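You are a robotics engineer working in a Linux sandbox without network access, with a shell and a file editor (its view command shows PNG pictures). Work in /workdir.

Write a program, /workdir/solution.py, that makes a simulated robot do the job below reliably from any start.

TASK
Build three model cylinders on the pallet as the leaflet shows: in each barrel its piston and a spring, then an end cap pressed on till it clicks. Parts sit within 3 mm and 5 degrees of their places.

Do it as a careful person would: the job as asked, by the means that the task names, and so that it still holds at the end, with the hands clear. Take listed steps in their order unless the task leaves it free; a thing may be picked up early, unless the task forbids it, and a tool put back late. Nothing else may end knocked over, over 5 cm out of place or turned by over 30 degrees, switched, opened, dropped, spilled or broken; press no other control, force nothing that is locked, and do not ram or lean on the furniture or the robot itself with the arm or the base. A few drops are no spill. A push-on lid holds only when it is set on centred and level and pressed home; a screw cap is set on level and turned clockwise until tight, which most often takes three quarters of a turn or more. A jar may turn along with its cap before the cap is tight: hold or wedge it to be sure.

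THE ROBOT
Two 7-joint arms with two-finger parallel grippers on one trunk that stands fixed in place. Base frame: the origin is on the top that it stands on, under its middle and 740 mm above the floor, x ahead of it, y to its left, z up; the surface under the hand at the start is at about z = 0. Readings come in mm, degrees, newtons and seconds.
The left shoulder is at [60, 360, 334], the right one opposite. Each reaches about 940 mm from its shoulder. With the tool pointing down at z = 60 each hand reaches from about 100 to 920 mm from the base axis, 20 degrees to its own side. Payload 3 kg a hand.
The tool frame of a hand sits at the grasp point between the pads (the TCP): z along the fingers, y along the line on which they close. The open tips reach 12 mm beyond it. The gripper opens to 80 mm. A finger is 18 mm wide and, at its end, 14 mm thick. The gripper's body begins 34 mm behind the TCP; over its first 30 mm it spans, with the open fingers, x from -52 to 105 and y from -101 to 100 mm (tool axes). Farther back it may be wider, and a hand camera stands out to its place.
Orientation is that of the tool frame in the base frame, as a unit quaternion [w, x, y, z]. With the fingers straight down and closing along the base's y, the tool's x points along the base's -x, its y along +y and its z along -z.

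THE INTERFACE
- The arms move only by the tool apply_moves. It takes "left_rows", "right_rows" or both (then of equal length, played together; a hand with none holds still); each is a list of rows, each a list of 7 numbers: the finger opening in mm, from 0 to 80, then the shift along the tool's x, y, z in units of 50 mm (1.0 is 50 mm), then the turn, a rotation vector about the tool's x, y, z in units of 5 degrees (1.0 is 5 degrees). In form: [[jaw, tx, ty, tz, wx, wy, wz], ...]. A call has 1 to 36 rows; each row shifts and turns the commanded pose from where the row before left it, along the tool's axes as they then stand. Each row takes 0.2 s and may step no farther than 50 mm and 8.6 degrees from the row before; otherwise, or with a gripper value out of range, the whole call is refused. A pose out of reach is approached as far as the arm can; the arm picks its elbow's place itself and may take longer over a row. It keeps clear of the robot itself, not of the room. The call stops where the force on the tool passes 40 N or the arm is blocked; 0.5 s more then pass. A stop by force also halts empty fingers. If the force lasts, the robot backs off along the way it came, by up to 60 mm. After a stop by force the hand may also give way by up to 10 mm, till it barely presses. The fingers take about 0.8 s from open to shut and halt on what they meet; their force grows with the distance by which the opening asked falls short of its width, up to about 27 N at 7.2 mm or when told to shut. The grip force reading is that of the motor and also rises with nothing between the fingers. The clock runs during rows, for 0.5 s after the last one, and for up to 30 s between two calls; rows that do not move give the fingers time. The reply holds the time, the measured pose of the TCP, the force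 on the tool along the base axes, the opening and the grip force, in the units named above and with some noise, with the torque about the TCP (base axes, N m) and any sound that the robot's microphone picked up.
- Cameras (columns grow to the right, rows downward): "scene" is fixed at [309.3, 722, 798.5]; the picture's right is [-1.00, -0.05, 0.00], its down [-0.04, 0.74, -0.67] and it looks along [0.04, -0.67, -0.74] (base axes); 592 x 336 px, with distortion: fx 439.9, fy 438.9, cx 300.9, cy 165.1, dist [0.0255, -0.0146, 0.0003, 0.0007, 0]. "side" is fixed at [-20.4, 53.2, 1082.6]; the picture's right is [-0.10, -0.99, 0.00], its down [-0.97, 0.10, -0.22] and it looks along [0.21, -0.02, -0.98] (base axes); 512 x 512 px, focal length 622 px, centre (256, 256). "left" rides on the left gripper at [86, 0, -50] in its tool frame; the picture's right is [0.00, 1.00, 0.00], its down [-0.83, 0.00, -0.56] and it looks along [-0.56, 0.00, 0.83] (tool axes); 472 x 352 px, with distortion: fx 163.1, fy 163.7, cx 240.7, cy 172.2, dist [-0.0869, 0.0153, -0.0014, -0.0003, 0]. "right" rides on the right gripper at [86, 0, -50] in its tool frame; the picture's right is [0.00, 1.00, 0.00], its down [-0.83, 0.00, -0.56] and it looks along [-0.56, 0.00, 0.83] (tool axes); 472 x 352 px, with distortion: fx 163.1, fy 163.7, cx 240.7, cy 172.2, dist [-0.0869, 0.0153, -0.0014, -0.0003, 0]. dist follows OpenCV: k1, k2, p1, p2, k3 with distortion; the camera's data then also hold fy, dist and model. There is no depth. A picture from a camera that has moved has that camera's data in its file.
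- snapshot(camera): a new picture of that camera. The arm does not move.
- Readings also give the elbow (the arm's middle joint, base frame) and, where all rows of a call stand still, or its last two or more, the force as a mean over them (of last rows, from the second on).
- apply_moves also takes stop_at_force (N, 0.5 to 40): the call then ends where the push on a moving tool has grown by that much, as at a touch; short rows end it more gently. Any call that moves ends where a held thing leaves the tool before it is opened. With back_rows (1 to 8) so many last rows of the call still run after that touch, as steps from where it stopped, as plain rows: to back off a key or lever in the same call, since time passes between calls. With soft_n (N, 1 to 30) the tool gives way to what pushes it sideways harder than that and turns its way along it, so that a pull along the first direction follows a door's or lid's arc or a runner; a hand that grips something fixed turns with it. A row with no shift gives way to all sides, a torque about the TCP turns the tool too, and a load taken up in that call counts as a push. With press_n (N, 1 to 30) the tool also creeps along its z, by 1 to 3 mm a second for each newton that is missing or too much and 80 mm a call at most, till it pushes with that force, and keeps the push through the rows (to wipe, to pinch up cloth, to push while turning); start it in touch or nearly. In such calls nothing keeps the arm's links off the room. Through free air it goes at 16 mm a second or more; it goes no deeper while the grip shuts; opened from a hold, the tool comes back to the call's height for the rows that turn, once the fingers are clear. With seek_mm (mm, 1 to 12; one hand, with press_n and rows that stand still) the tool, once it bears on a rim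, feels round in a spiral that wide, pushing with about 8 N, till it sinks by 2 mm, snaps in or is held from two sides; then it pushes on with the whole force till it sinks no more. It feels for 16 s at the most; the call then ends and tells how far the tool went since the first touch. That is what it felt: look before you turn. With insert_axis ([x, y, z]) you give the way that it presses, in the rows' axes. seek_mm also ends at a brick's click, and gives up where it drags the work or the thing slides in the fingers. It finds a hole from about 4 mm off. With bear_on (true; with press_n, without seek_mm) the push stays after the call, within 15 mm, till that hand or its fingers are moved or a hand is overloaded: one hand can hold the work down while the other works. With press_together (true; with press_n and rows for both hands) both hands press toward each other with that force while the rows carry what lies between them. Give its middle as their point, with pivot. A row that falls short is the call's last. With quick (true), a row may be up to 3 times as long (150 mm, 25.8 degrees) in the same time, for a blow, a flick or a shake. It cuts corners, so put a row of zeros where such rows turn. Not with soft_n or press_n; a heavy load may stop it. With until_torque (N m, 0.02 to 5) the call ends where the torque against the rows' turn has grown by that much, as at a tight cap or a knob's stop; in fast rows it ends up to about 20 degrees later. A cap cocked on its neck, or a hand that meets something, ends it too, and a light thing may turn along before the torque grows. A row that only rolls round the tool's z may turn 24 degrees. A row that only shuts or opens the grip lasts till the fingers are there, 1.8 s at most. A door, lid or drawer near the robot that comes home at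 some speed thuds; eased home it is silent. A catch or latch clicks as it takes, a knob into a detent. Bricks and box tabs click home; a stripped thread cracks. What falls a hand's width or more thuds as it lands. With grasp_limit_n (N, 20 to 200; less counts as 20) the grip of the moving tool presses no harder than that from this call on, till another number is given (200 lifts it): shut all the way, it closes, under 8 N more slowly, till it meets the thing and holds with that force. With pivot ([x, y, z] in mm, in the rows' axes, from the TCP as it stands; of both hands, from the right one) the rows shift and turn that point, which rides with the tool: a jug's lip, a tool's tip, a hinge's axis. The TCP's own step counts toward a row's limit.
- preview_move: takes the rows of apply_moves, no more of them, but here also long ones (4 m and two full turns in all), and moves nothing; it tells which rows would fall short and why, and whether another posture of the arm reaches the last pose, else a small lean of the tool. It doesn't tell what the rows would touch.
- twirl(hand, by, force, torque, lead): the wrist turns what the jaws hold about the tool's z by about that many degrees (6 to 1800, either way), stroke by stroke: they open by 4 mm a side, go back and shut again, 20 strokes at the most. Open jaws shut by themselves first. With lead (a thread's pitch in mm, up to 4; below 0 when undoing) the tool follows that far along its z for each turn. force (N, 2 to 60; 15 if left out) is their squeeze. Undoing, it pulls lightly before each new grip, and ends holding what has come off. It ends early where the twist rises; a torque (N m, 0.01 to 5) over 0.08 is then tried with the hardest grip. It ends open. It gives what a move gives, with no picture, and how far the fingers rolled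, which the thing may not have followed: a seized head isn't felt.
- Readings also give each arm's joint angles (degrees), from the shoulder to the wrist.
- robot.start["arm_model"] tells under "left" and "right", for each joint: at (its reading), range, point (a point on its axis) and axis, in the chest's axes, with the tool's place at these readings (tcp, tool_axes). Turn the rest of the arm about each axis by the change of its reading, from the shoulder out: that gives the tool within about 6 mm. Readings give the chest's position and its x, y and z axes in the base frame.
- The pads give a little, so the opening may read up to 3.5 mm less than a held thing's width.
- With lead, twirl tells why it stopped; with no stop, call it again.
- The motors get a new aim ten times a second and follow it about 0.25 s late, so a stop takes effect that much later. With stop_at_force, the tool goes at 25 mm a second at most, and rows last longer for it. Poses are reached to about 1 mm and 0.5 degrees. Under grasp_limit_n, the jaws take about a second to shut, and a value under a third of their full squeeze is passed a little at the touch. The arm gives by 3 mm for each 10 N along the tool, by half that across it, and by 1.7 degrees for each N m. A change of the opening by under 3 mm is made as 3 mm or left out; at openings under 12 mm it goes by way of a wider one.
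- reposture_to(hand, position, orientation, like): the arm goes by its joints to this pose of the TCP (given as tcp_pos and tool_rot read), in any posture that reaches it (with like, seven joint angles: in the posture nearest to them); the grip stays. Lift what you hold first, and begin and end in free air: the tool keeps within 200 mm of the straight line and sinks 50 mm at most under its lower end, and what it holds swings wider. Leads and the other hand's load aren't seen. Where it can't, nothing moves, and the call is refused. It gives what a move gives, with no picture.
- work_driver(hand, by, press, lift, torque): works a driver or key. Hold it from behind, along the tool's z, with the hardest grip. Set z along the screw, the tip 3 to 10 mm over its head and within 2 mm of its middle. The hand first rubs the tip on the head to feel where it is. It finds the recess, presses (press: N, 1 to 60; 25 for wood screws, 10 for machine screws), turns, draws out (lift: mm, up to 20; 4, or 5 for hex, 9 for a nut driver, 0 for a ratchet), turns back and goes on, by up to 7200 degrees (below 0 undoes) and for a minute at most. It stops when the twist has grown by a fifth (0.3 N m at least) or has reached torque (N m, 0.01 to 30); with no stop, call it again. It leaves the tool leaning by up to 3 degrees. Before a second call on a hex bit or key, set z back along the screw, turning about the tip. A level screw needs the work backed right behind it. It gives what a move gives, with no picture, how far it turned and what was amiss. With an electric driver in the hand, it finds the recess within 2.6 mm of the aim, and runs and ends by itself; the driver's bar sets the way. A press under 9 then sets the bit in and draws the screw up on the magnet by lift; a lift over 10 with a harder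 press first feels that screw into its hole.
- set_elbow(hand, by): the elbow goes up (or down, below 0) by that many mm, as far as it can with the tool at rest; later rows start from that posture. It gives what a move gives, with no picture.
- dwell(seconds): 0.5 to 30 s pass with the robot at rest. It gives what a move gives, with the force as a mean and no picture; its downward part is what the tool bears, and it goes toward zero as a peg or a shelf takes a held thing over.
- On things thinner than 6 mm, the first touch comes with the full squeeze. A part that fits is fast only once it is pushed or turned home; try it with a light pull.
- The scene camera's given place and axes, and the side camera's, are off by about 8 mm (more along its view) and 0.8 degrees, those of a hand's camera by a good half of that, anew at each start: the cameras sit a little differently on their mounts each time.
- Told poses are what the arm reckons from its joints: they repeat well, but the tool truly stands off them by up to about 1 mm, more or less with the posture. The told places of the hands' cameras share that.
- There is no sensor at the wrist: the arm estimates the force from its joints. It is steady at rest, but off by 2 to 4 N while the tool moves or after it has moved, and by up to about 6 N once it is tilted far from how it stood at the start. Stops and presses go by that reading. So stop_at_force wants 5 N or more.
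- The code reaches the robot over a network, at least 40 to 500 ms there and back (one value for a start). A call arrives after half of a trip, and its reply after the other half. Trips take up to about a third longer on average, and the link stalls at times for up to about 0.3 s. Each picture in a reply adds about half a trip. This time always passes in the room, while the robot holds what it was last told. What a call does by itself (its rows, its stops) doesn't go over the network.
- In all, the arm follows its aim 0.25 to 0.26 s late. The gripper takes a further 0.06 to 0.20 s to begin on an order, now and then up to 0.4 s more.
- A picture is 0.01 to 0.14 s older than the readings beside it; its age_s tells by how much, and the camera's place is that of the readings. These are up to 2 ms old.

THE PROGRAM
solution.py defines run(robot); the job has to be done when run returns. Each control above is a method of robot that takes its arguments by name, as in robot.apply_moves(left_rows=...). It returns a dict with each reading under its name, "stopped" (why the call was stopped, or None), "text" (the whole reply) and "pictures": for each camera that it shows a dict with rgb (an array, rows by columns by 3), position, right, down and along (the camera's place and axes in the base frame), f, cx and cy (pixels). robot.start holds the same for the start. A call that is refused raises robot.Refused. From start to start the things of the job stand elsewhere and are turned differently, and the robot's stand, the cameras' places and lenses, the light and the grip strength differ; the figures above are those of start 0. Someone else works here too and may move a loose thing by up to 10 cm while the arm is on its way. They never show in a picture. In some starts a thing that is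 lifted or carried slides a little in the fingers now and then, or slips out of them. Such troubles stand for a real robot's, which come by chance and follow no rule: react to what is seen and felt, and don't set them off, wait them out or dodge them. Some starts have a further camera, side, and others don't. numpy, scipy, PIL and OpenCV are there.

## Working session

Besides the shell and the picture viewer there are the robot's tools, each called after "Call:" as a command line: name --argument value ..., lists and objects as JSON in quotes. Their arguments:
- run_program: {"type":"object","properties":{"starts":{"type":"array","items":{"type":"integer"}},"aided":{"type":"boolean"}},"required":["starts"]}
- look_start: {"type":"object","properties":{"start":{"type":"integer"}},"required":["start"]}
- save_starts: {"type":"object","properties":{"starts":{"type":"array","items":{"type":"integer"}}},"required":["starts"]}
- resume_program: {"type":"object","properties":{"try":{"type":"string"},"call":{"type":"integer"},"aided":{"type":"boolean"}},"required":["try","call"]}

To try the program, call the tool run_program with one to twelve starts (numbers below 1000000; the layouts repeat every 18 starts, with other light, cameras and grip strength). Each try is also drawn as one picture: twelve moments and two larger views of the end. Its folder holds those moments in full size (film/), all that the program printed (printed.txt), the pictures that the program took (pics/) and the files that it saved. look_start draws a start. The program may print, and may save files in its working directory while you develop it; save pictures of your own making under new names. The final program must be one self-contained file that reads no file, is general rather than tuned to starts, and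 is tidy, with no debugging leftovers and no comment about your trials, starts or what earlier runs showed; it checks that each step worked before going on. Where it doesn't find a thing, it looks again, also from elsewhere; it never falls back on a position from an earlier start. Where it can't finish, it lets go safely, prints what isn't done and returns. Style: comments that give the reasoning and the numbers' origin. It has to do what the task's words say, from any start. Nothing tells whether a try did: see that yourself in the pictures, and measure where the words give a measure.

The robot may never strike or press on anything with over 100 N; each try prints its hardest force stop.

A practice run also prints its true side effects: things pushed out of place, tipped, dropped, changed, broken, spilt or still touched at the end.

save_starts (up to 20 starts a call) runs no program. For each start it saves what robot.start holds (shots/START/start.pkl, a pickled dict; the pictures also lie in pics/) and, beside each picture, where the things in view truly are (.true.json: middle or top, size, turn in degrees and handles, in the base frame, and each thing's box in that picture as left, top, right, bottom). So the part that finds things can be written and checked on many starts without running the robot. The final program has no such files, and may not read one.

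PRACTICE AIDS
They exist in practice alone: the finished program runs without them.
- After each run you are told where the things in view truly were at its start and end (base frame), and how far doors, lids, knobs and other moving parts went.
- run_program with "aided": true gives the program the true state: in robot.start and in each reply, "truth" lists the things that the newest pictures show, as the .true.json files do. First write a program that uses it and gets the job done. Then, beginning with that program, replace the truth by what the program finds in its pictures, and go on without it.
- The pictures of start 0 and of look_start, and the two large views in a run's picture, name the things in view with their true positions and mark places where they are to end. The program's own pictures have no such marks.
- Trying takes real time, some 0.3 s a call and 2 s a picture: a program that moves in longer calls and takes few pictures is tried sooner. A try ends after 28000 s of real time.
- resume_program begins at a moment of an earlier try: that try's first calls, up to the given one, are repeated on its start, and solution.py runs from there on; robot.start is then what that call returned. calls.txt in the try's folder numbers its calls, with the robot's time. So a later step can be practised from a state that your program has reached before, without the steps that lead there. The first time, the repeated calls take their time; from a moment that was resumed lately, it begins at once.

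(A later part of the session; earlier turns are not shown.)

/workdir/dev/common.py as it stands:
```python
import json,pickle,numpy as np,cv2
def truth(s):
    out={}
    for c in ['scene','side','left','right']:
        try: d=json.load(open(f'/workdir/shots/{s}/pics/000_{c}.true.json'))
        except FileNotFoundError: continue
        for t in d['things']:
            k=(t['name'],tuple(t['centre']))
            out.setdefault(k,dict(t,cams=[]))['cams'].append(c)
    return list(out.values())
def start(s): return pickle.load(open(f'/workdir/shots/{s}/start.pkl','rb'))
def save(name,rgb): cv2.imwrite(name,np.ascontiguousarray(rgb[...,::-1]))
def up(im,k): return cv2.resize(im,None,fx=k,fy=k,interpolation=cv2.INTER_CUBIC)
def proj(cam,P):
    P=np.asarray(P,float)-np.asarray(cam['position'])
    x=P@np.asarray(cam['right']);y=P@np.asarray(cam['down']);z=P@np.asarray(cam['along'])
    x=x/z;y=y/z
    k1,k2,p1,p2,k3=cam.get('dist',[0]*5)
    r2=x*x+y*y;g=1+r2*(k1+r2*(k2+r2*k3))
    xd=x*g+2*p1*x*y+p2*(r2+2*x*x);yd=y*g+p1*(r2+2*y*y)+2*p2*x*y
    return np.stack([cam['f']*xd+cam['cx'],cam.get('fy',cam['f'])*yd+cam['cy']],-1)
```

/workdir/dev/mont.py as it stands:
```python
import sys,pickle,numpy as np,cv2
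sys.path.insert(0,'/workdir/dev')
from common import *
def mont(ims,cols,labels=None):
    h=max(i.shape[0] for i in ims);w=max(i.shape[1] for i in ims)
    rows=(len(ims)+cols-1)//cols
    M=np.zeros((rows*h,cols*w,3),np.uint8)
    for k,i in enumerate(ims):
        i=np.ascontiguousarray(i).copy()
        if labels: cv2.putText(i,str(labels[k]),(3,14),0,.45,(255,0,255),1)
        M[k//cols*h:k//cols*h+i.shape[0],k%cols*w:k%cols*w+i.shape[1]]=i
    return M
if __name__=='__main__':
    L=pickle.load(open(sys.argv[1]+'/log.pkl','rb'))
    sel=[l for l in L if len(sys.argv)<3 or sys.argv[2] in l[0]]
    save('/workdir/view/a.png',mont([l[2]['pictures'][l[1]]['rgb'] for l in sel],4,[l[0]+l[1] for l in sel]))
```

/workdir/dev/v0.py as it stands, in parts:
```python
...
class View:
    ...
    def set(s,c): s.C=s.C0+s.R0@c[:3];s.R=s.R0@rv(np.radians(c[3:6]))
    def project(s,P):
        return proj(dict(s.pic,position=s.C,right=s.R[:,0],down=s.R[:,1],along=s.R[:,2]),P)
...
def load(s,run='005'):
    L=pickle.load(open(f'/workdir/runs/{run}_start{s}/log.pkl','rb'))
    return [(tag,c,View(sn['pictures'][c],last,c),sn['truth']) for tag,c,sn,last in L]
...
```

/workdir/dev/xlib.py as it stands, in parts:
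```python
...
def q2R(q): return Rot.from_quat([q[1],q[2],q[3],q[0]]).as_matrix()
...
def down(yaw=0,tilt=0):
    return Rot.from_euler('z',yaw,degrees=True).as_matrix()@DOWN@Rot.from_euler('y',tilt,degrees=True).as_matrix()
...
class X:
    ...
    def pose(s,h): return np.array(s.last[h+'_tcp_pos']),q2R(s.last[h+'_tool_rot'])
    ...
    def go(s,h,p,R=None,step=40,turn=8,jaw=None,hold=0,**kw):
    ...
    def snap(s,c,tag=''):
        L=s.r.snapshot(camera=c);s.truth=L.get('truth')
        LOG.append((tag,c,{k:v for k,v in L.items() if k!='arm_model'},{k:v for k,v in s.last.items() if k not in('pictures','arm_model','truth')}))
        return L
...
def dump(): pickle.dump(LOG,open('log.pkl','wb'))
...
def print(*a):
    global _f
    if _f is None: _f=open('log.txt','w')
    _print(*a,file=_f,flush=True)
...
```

View /workdir/view/a.png

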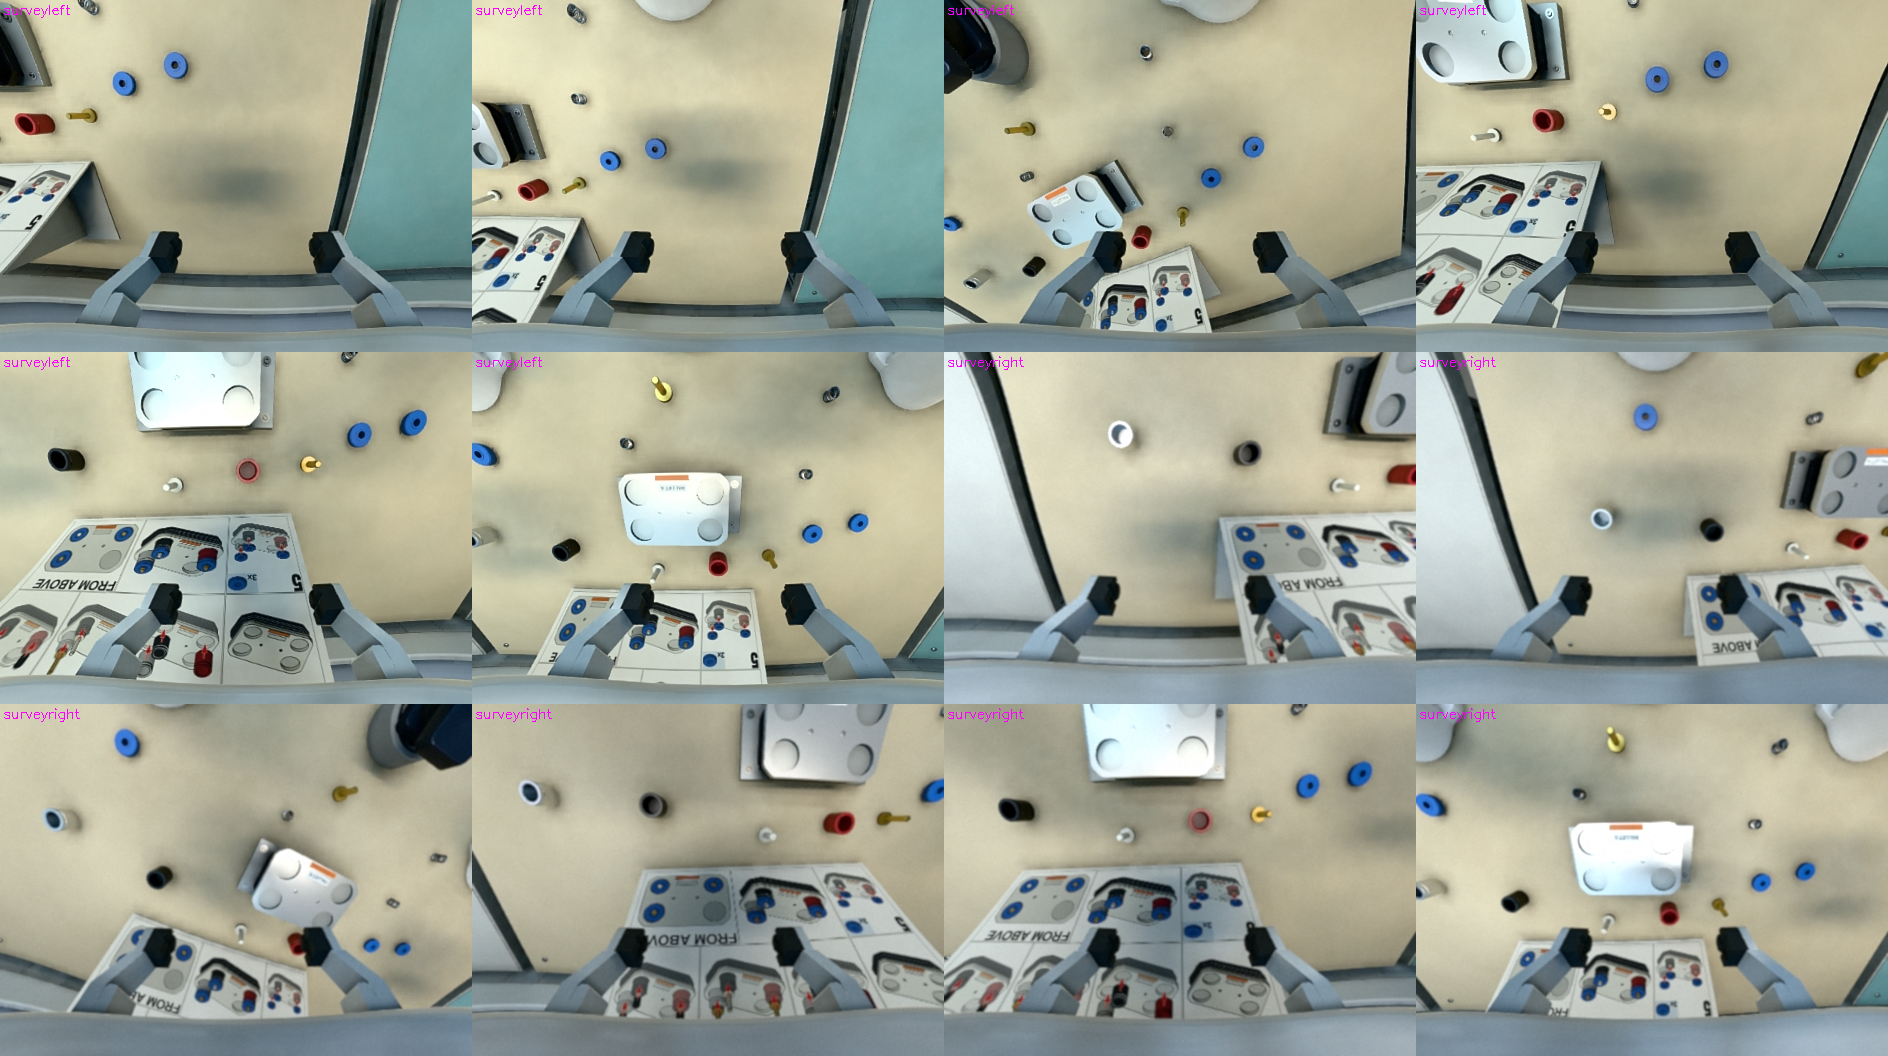

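```bash
cd /workdir && cat > /tmp/a.py <<'E'
import sys;sys.path.insert(0,'/workdir/dev')
from mont import *
L=pickle.load(open('runs/006_start0/log.pkl','rb'))
print([l[0] for l in L])
sel=[l for l in L if any(k in l[0] for k in('nadir','open','held','hover'))][:20]
ims=[up(l[2]['pictures'][l[1]]['rgb'][10:330,140:340] if 'nadir' not in l[0] else l[2]['pictures'][l[1]]['rgb'][0:160,190:290],1.5 if 'nadir' not in l[0] else 3) for l in sel]
save('view/a.png',mont(ims,6,[l[0] for l in sel]))
E
python3 /tmp/a.py
```

```text
['nadir', 'open', 'held', 'held', 'target nadir', 'target', 'hover', 'in', 'released', 'after', 'nadir', 'open', 'held', 'held', 'target nadir', 'target', 'hover', 'in', 'released', 'after', 'nadir', 'open', 'held', 'held', 'target nadir', 'target', 'hover', 'in', 'released', 'after', 'nadir', 'open', 'held', 'held', 'target nadir', 'target', 'hover', 'in', 'released', 'after']
```

View /workdir/view/a.png

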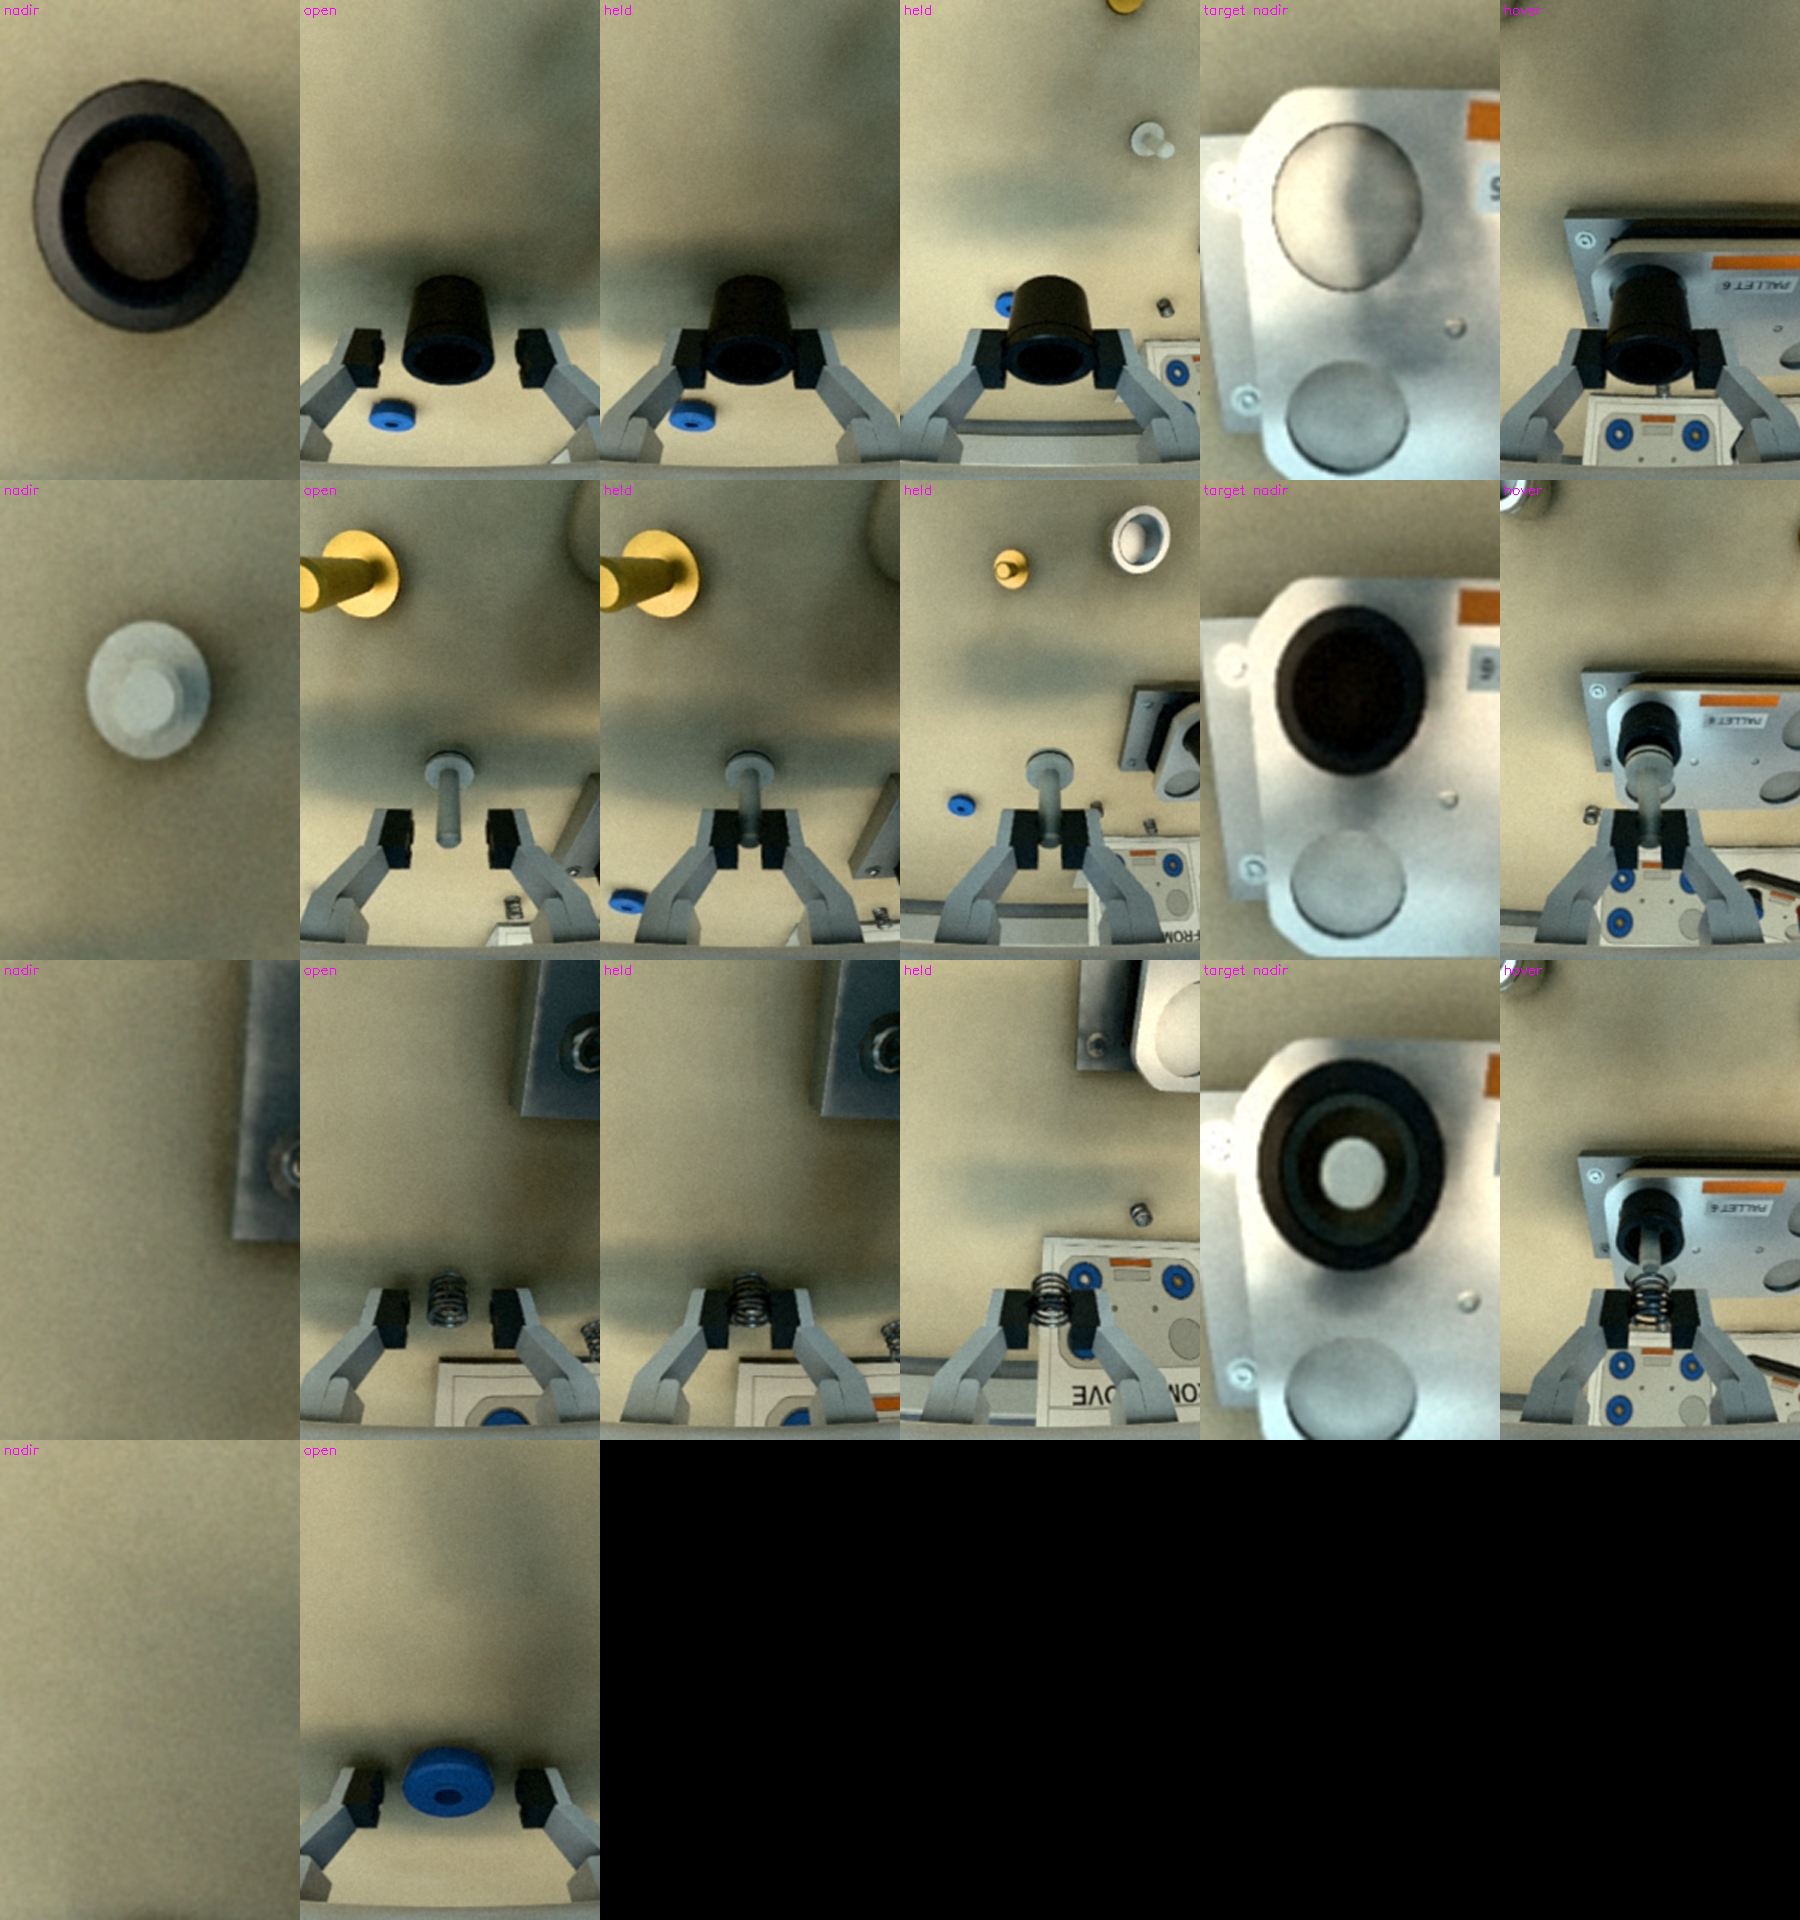

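```bash
cd /workdir && df -h . | tail -1; ls runs/006_start0 runs/006_start0/pics | head -30; cat runs/006_start0/pics/$(ls runs/006_start0/pics | grep json | head -8 | tail -1) | head -c 900; echo; python3 - <<'E'
import sys;sys.path.insert(0,'/workdir/dev')
from mont import *
s=start(0)
for h in('left',):
    m=s['arm_model'][h]
    print(type(m), m.keys() if hasattr(m,'keys') else '')
    for k,v in m.items():
        if isinstance(v,list) and isinstance(v[0],dict):
            for j in v: print(j)
        else: print(k,v)
L=pickle.load(open('runs/006_start0/log.pkl','rb'))
for i in (20,21,30,31):
    p=L[i][2]['pictures'][L[i][1]]
    print(L[i][0],p['position'],L[i][3]['right_tcp_pos'])
print([ (t['name'],t['centre']) for t in L[20][2]['truth'] if 'spring' in t['name'] or 'cap' in t['name']])
# overlay tool-frame grid on plane x=9
v=L[1];p=v[2]['pictures'][v[1]];last=v[3]
from xlib import q2R
R=q2R(last['right_tool_rot']);T=np.array(last['right_tcp_pos'])
from v0 import View
V=View(p);V.set(np.array([.29,-3.04,-1.16,.08,.23,-.06]))
im=up(p['rgb'],4).copy()
for y in range(0,101,10):
    P=np.array([[9,y,z] for z in range(-34,13)])@R.T+T
    cv2.polylines(im,[((V.project(P)+.5)*4).astype(np.int32)],False,(255,0,0) if y%50 else (255,255,0))
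for z in(12,0,-10,-20,-34):
    P=np.array([[9,y,z] for y in range(0,101)])@R.T+T
    cv2.polylines(im,[((V.project(P)+.5)*4).astype(np.int32)],False,(0,255,0))
save('view/a.png',im[800:,800:])
print(last['right_grip_width'])
E
```

```text
/dev/vda        252G  1.7G   80G   3% /
runs/006_start0:
calls.txt
film
film.png
log.pkl
log.txt
pics
printed.txt
solution.py

runs/006_start0/pics:
000_left.json
000_left.png
000_right.json
000_right.png
000_scene.json
000_scene.png
000_side.json
000_side.png
006_right.json
006_right.png
013_right.json
013_right.png
016_right.json
016_right.png
018_right.json
018_right.png
020_right.json
020_right.png
023_right.json
{"position": [200.5, -225.1, 199.1], "right": [0.0002, 1.0, -0.0005], "down": [0.8272, 0.0002, 0.5619], "along": [0.5619, -0.0005, -0.8272], "f": 163.1, "cx": 240.7, "cy": 172.2, "fy": 163.7, "dist": [-0.0869, 0.0153, -0.0014, -0.0003, 0], "model": "radial", "age_s": 0.036}
<class 'dict'> dict_keys(['at', 'range', 'point', 'axis', 'slides', 'tcp', 'tool_axes'])
at [0.71, -4.49, 0.27, 128.48, 0.02, 56.0, 0.95]
range [[-164.0, 164.0], [-99.0, 99.0], [-164.0, 164.0], [6.0, 174.0], [-164.0, 164.0], [-33.0, 179.0], [-209.0, 119.0]]
point [[60.0, 360.0, 0.0], [60.0, 360.0, 0.0], [35.3, 360.3, 315.1], [117.5, 358.9, 321.5], [481.9, 352.7, 175.2], [481.9, 352.7, 175.2], [569.9, 351.2, 68.2]]
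axis [[0.0, 0.0, -1.0], [0.0124, 0.9999, 0.0], [0.0783, -0.001, -0.9969], [0.0171, 0.9999, 0.0004], [-0.829, 0.014, 0.5591], [0.0169, 0.9999, 0.0001], [0.0, -0.0001, 1.0]]
slides [False, False, False, False, False, False, False]
tcp [569.9, 351.2, -31.8]
tool_axes [[-1.0, 0.0003, 0.0], [0.0003, 1.0, 0.0001], [0.0, 0.0001, -1.0]]
nadir [328.1 -91.  121.2] [414.5, -90.3, 69.9]
open [328.1 -90.4  71. ] [414.6, -90.0, 19.7]
nadir [ 324.8 -269.9  121.9] [411.0, -269.4, 70.4]
open [ 325.1 -268.8   66.8] [411.0, -268.7, 15.4]
[('return spring', [456.0, -8.0, 9.0]), ('return spring', [273.0, 263.0, 9.0]), ('return spring', [415.0, -90.0, 9.0]), ('cylinder end cap', [423.0, 274.0, 6.0]), ('cylinder end cap', [352.0, 331.0, 6.0]), ('cylinder end cap', [411.0, -269.0, 6.0])]
55.9
```

View /workdir/view/a.png

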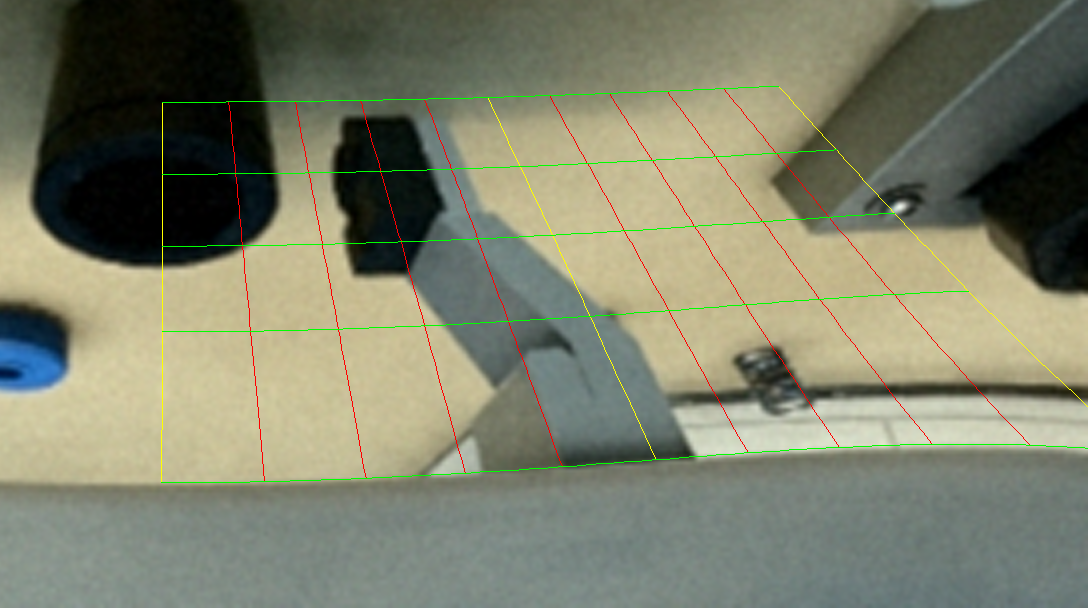

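```bash
cd /workdir && python3 - <<'E'
import sys;sys.path.insert(0,'/workdir/dev')
from common import *
m=start(0)['arm_model']['right'];print(m['range'],m['axis'])
for s in range(18):
    o=[]
    for t in truth(s):
        c=np.array(t['centre'][:2])
        if 'pallet' in t['name']: o.append(('pallet',t['centre'][:2]))
        for sg in(1,-1):
            d=c-[60,360*sg]
            if np.linalg.norm(d)<175: o.append((t['name'][-12:],t['centre'][:2],int(np.linalg.norm(d)),int(np.degrees(np.arctan2(d[1]*sg,d[0])))))
    print(s,o)
E
cat dev/xlib.py > solution.py; cat >> solution.py <<'E'
def prev(x,h,way):
    rows=[];cur=x.cmd[h]
    for p,R in way:
        p=np.array(p,float);rows+=x.rows(h,p,R,step=4000,turn=60,frm=cur);cur=(p,R)
    return x.r.preview_move(**{h+'_rows':rows})['text']
def run(robot):
    x=X(robot)
    x.go('right',[480,-200,400]);x.go('right',[330,-600,480],down(-30))
    x.go('left',[480,400,380],jaw=40)
    # own arm toward own base
    x.go('left',[420,400,250],down(0,20))
    for az in(8,-40):
      u=np.array([np.cos(np.radians(az)),np.sin(np.radians(az)),0])
      for yaw,pitch in((0,30),(0,45),(0,55),(0,65),(180,-30),(180,-40)):
        R=down(az-yaw,pitch);Rm=down(az-yaw/2,pitch);c=np.array([60,360,18.])
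        way=[(c+u*360+[0,0,200],Rm),(c+u*330+[0,0,150],R),(c+u*330,R),(c+u*90,R)]
        print('OWN',az,yaw,pitch,prev(x,'left',way)[:420])
      for pitch in (45,55):
        for d in (150,130,115):
          R=down(az,pitch);way=[(c+u*330+[0,0,150],R),(c+u*d+[0,0,100],R),(c+u*d,R)]
          print('OWNV',az,pitch,d,prev(x,'left',way)[:420])
    x.go('left',[400,520,250],down(20,0),jaw=20)
    x.go('right',[400,-300,400],down(0));
    x.go('left',[330,620,480],down(30))
    for pitch,roll in((0,0),(45,0),(55,0),(65,0),(75,0),(-30,0),(-40,0),(-55,0),(65,15),(65,-15),(-45,20),(-45,-20)):
        R=down(-10,pitch)@Rot.from_euler('z',roll,degrees=True).as_matrix()
        p=np.array([420,-470,0.])
        x.go('right',p+[0,0,200],x.cmd['right'][1],jaw=20)
        x.go('right',p+[0,0,200],R)
        box=np.array([[a,b,c] for a,b,c in[(-52,-102,-34),(-52,102,-34),(105,-30,-34),(105,30,-34),(33,102,-34),(33,-102,-34),(9,20,12),(-9,20,12),(9,-20,12),(-9,-20,12)]])
        z0=-(box@R.T)[:,2].min()+3
        x.go('right',p+[0,0,z0],R,hold=2)
        L=x.go('right',p+[0,0,max(z0-50,0)],R,step=1.5,stop_at_force=6)
        Rm=x.pose('right')[1]
        print('TOUCH',pitch,roll,'z',L['right_tcp_pos'][2],'dir',(Rm.T@[0,0,-1]).round(3),L['stopped'],L['right_moment'],L['right_force'],L['right_joint angles'])
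    x.go('right',[420,-470,250],x.cmd['right'][1])
    x.go('right',[420,-200,350],down(0),jaw=56)
    def look(c,at):
        z=np.array(at,float)-c;z/=np.linalg.norm(z)
        return z
    x.go('left',[400,300,420],down(0))
    x.go('left',[420,120,380],down(90,40))
    x.snap('left','side')
    x.go('right',[420,-200,350],down(90));x.snap('left','side')
    x.go('right',[420,-200,350],down(45));x.snap('left','side')
    x.go('right',[420,-200,350],down(-90));x.snap('left','side')
    dump()
E
```

```text
[[-164.0, 164.0], [-99.0, 99.0], [-164.0, 164.0], [6.0, 174.0], [-164.0, 164.0], [-33.0, 179.0], [-209.0, 119.0]] [[0.0, 0.0, 1.0], [-0.274, 0.9617, 0.0], [-0.1814, -0.0517, 0.982], [-0.3618, 0.9321, -0.0178], [0.8458, 0.3202, -0.4268], [-0.3541, 0.9352, -0.0001], [-0.0002, -0.0002, -1.0]]
0 []
1 [('s rod piston', [140.0, 212.0], 168, -61), ('eturn spring', [172.0, -269.0], 144, -39)]
2 [('n rod piston', [143.0, -246.0], 141, -53), ('nder end cap', [174.0, 377.0], 115, 8)]
3 [('pallet', [290.0, 30.0])]
4 [('n rod piston', [198.0, -257.0], 172, -36), ('eturn spring', [208.0, 318.0], 153, -15), ('pallet', [290.0, 30.0])]
5 [('nder end cap', [201.0, 289.0], 157, -26), ('pallet', [290.0, 30.0])]
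6 []
7 [('nder end cap', [216.0, 297.0], 168, -21), ('nder end cap', [211.0, 371.0], 151, 4)]
8 [('pallet', [290.0, 30.0])]
9 [('pallet', [290.0, 130.0])]
10 [('eturn spring', [189.0, -340.0], 130, -8)]
11 [('s rod piston', [203.0, 295.0], 157, -24), ('pallet', [290.0, 130.0])]
12 [('nder end cap', [162.0, 222.0], 171, -53)]
13 [('eturn spring', [119.0, 215.0], 156, -67), ('nder end cap', [197.0, -374.0], 137, 5)]
14 [('inder barrel', [95.0, -223.0], 141, -75), ('eturn spring', [219.0, 311.0], 166, -17), ('pallet', [290.0, 130.0])]
15 [('inder barrel', [184.0, -256.0], 161, -39), ('eturn spring', [219.0, 425.0], 171, 22)]
16 [('nder end cap', [151.0, 215.0], 171, -57), ('pallet', [290.0, -20.0])]
17 []
```

Call:
run_program --starts '[0]' --aided true

```text
start 0: the program ran to its end; ended at 186 s after 93 calls; force stops 0; side effects: none; picture: runs/010_start0/film.png
truly, at the start (base frame, mm): red cylinder barrel middle [352.0, 194.0, 16.0], turned -28.0 degrees; brass rod piston middle [152.0, 79.0, 22.0], turned -88.0 degrees; return spring middle [456.0, -8.0, 9.0], turned -105.0 degrees; black cylinder barrel middle [287.0, -225.0, 16.0], turned 101.0 degrees; nylon rod piston middle [233.0, -152.0, 22.0], turned 80.0 degrees; return spring middle [273.0, 263.0, 9.0], turned 6.0 degrees; silver cylinder barrel middle [130.0, -97.0, 16.0], turned 4.0 degrees; brass rod piston middle [147.0, -180.0, 22.0], turned 136.0 degrees; return spring middle [415.0, -90.0, 9.0], turned -43.0 degrees; cylinder end cap middle [423.0, 274.0, 6.0], turned -162.0 degrees; cylinder end cap middle [352.0, 331.0, 6.0], turned 85.0 degrees; cylinder end cap middle [411.0, -269.0, 6.0], turned -165.0 degrees; leaflet middle [593.0, 108.0, 133.0], turned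 -93.0 degrees
truly, at the end (base frame, mm): red cylinder barrel middle [352.0, 194.0, 16.0], turned -28.0 degrees; brass rod piston middle [152.0, 79.0, 22.0], turned -88.0 degrees; return spring middle [456.0, -8.0, 9.0], turned -105.0 degrees; black cylinder barrel middle [287.0, -225.0, 16.0], turned 101.0 degrees; nylon rod piston middle [233.0, -152.0, 22.0], turned 80.0 degrees; return spring middle [273.0, 263.0, 9.0], turned 6.0 degrees; silver cylinder barrel middle [130.0, -97.0, 16.0], turned 4.0 degrees; brass rod piston middle [147.0, -180.0, 22.0], turned 136.0 degrees; return spring middle [415.0, -90.0, 9.0], turned -43.0 degrees; cylinder end cap middle [423.0, 274.0, 6.0], turned -162.0 degrees; cylinder end cap middle [352.0, 331.0, 6.0], turned 85.0 degrees; cylinder end cap middle [411.0, -269.0, 6.0], turned -165.0 degrees; leaflet middle [593.0, 108.0, 133.0], turned -93.0 degrees; build pallet middle [290.0, 30.0, 30.0], turned -90.0 degrees
```

```bash
cd /workdir && grep -E "^OWN|^TOUCH" runs/010_start0/log.txt | sed 's/right hand would fall short//;s/left hand would fall short//' | cut -c1-330; grep -A1 -E "^go" runs/010_start0/log.txt | tail -7 | cut -c1-150; python3 - <<'E'
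import sys;sys.path.insert(0,'/workdir/dev')
from mont import *
from v0 import View
from xlib import q2R
L=pickle.load(open('runs/010_start0/log.pkl','rb'))
ims=[]
for tag,c,sn,last in L:
    p=sn['pictures'][c];V=View(p);V.set(np.array([5.48,-1.11,5.19,-.3,.38,.39]))
    R=q2R(last['right_tool_rot']);T=np.array(last['right_tcp_pos'])
    im=up(p['rgb'],3).copy()
    def box(lo,hi,col):
        import itertools
        C=np.array(list(itertools.product(*zip(lo,hi))))
        for i in range(8):
            for j in range(i):
                if (C[i]!=C[j]).sum()==1:
                    P=np.linspace(C[i],C[j],8)@R.T+T
                    cv2.polylines(im,[((V.project(P)+.5)*3).astype(np.int32)],False,col)
    box((-33,-102,-130),(33,102,-34),(255,0,0));box((-52,-25,-130),(-33,25,-34),(0,255,0));box((33,-22,-110),(105,22,-34),(255,255,0))
    ims.append(im[250:1000,330:1130])
save('view/a.png',mont(ims,2))
E
```

```text
OWN 8 0 30 : row 4 (row 4: joint 4 at its end (1 is at the shoulder); short by 72.0 mm and 0.0 degrees; no clear posture reaches the last pose from here)
OWN 8 0 45 : row 4 (row 4: the arm would meet the robot's body; short by 45.0 mm and 0.0 degrees; no clear posture reaches the last pose from here; it does with the tool turned by [-4.0, 30.0, 0.0] degrees about the base axes)
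OWN 8 0 55 : row 4 (row 4: the arm would meet the robot's body; short by 25.0 mm and 0.0 degrees; no clear posture reaches the last pose from here; it does with the tool turned by [-2.0, 15.0, 0.0] degrees about the base axes)
OWN 8 0 65 : row 4 (row 4: the arm would meet the robot's body; short by 7.0 mm and 0.0 degrees; no clear posture reaches the last pose from here; it does with the tool turned by [-6.0, 10.0, 10.0] degrees about the base axes)
OWN 8 180 -30 : row 6 (row 6: joint 4, 7 at its end (1 is at the shoulder); short by 59.0 mm and 0.0 degrees; no clear posture reaches the last pose from here)
OWN 8 180 -40 : row 6 (row 6: joint 4 at its end (1 is at the shoulder); short by 23.0 mm and 0.0 degrees; no clear posture reaches the last pose from here; it does with the tool turned by [-4.0, 30.0, 0.0] degrees about the base axes)
OWNV 8 45 150 every row is in reach
OWNV 8 45 130 : row 3 (row 3: the arm would meet the robot's body; short by 33.0 mm and 0.0 degrees; no clear posture reaches the last pose from here; it does with the tool turned by [-9.0, 9.0, 8.0] degrees about the base axes)
OWNV 8 45 115 : row 2, 3 (row 2: joint 4 at its end (1 is at the shoulder); short by 15.0 mm and 0.0 degrees; no clear posture reaches the last pose from here; it does with the tool turned by [-9.0, 9.0, 8.0] degrees about the base axes)
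OWNV 8 55 150 every row is in reach
OWNV 8 55 130 every row is in reach
OWNV 8 55 115 : row 3 (row 3: the arm would meet the robot's body; short by 81.0 mm and 0.0 degrees; no clear posture reaches the last pose from here; it does with the tool turned by [-9.0, -1.0, 12.0] degrees about the base axes)
OWN -40 0 30 : row 4 (row 4: the arm would meet the robot's body; short by 75.0 mm and 0.0 degrees; no clear posture reaches the last pose from here)
OWN -40 0 45 : row 4 (row 4: the arm would meet the robot's body; short by 48.0 mm and 0.0 degrees; no clear posture reaches the last pose from here; it does with the tool turned by [19.0, 23.0, 0.0] degrees about the base axes)
OWN -40 0 55 : row 4 (row 4: the arm would meet the robot's body; short by 30.0 mm and 0.0 degrees; no clear posture reaches the last pose from here; it does with the tool turned by [4.0, 24.0, 17.0] degrees about the base axes)
OWN -40 0 65 : row 4 (row 4: the arm would meet the robot's body; short by 12.0 mm and 0.0 degrees; no clear posture reaches the last pose from here; it does with the tool turned by [3.0, 11.0, 10.0] degrees about the base axes)
OWN -40 180 -30 : row 7 (row 7: joint 4, 7 at its end (1 is at the shoulder); short by 59.0 mm and 0.0 degrees; no clear posture reaches the last pose from here)
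OWN -40 180 -40 : row 7 (row 7: joint 4 at its end (1 is at the shoulder); short by 32.0 mm and 0.0 degrees; no clear posture reaches the last pose from here; it does with the tool turned by [19.0, 23.0, 0.0] degrees about the base axes)
OWNV -40 45 150 every row is in reach
OWNV -40 45 130 : row 3 (row 3: the arm would meet the robot's body; short by 34.0 mm and 0.0 degrees; no clear posture reaches the last pose from here; it does with the tool turned by [1.0, 13.0, 8.0] degrees about the base axes)
OWNV -40 45 115 : row 2, 3 (row 2: joint 4 at its end (1 is at the shoulder); short by 14.0 mm and 0.0 degrees; no clear posture reaches the last pose from here; it does with the tool turned by [10.0, 11.0, 0.0] degrees about the base axes)
OWNV -40 55 150 every row is in reach
OWNV -40 55 130 every row is in reach
OWNV -40 55 115 : row 2, 3 (row 2: the arm would meet the robot's body; short by 4.0 mm and 0.0 degrees; no clear posture reaches the last pose from here; it does with the tool turned by [2.0, 12.0, 9.0] degrees about the base axes)
TOUCH 0 0 z 12.3 dir [-0.002  0.     1.   ] stopped in row 5 (right hand): the force on the tool changed by as much as was asked; the commanded pose now lies on the row's line, as far along as the tool got [0.0, -0.03, 0.04] [-0.4, -1.1, 0.8] [-7.6, 21.3, -3.9, 155.6, 23.2, 3.5, -24.5]
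TOUCH 45 0 z 15.1 dir [-0.705 -0.     0.709] stopped in row 4 (right hand): the force on the tool changed by as much as was asked; the commanded pose now lies on the row's line, as far along as the tool got [0.17, -0.11, -0.17] [-0.5, -0.6, -0.4] [3.1, 35.2, -17.5, 125.1, 6.8, 66.3, -10.7]
TOUCH 55 0 z 16.6 dir [-0.818  0.004  0.576] stopped in row 9 (right hand): the force on the tool changed by as much as was asked; the commanded pose now lies on the row's line, as far along as the tool got [0.03, -0.21, -0.12] [-1.4, 0.5, 0.1] [2.9, 41.1, -17.4, 116.9, 6.3, 78.7, -10.5]
TOUCH 65 0 z 28.3 dir [-0.907 -0.001  0.421] stopped in row 7 (right hand): the force on the tool changed by as much as was asked; the commanded pose now lies on the row's line, as far along as the tool got [0.04, -0.16, -0.24] [-1.4, 0.3, 0.3] [2.2, 46.4, -17.0, 108.7, 5.1, 91.8, -11.0]
TOUCH 75 0 z 38.9 dir [-0.967 -0.003  0.255] stopped in row 5 (right hand): the force on the tool changed by as much as was asked; the commanded pose now lies on the row's line, as far along as the tool got [0.09, -0.31, -0.18] [-1.6, 0.6, 1.3] [1.2, 51.9, -16.7, 101.1, 4.4, 103.9, -11.5]
TOUCH -30 0 z 15.1 dir [ 0.502 -0.     0.865] stopped in row 10 (right hand): the force on the tool changed by as much as was asked; the commanded pose now lies on the row's line, as far along as the tool got [0.14, 0.13, 0.09] [0.4, -0.4, 0.9] [77.4, -53.0, -123.4, 152.6, -147.5, 32.7, 92.0]
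TOUCH -40 0 z 23.5 dir [0.64  0.003 0.768] stopped in row 16 (right hand): the force on the tool changed by as much as was asked; the commanded pose now lies on the row's line, as far along as the tool got [0.2, 0.04, 0.1] [-0.3, -1.3, -1.0] [66.1, -64.0, -122.5, 155.9, -162.0, 38.3, 88.9]
TOUCH -55 0 z 193.6 dir [0.806 0.002 0.592] None [0.14, 0.14, 0.13] [-1.1, -0.4, 0.2] [36.3, -41.6, -76.3, 165.5, -161.6, 21.7, 116.7]
TOUCH 65 15 z 30.2 dir [-0.874  0.231  0.427] stopped in row 21 (right hand): the force on the tool changed by as much as was asked; the commanded pose now lies on the row's line, as far along as the tool got [0.09, -0.2, -0.42] [-1.0, 0.2, 1.3] [20.6, 53.3, -36.2, 108.2, 17.5, 94.5, -7.4]
TOUCH 65 -15 z 30.4 dir [-0.877 -0.231  0.422] stopped in row 21 (right hand): the force on the tool changed by as much as was asked; the commanded pose now lies on the row's line, as far along as the tool got [0.03, -0.22, -0.17] [-1.6, 0.6, 0.3] [16.0, 50.8, -31.3, 108.5, 14.0, 93.6, -33.9]
TOUCH -45 20 z 38.0 dir [ 0.664 -0.243  0.708] None [0.04, 0.1, 0.15] [0.1, -1.2, 0.2] [-116.9, -41.4, 119.9, 160.3, 164.2, 47.7, -110.7]
TOUCH -45 -20 z 30.4 dir [0.66  0.231 0.715] stopped in row 24 (right hand): the force on the tool changed by as much as was asked; the commanded pose now lies on the row's line, as far along as the tool got [0.03, 0.18, -0.1] [-0.8, 0.2, 1.6] [-119.4, -41.6, 121.9, 159.6, 163.5, 48.3, -151.1]
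go r [ 420. -470.  250.] err [-0.8  0.1 -0.4] [0.17 0.03 0.19] F [0.1, 0.0, -0.4] w 20.2 0.1 t 165.4  
go r [ 420. -200.  350.] err [-1.4 -0.6  0.2] [-0.46 -0.23 -0.34] F [0.5, -1.1, 0.6] w 56.2 0.0 t 168.0  
go l [400. 300. 420.] err [-1.2 -0.8 -0.5] [ 0.23  0.34 -0.34] F [0.9, 0.2, -1.1] w 19.9 0.1 t 170.8  
go l [420. 120. 380.] err [-1.5 -0.3 -0.3] [ 0.05  0.41 -0.06] F [-1.1, 0.7, -0.9] w 19.9 0.1 t 174.2  
go r [ 420. -200.  350.] err [-1.  -0.3  0.6] [ 0.16 -0.16  0.08] F [0.2, -0.4, -0.4] w 56.2 0.1 t 177.9  
go r [ 420. -200.  350.] err [-1.  -0.3 -0.3] [-0.02 -0.26 -0.23] F [0.7, 0.2, -0.1] w 56.2 0.0 t 180.4  
go r [ 420. -200.  350.] err [-1.1  0.1 -0.2] [-0.16 -0.32  0.08] F [-0.1, -0.4, 0.0] w 56.2 0.0 t 185.0  
```

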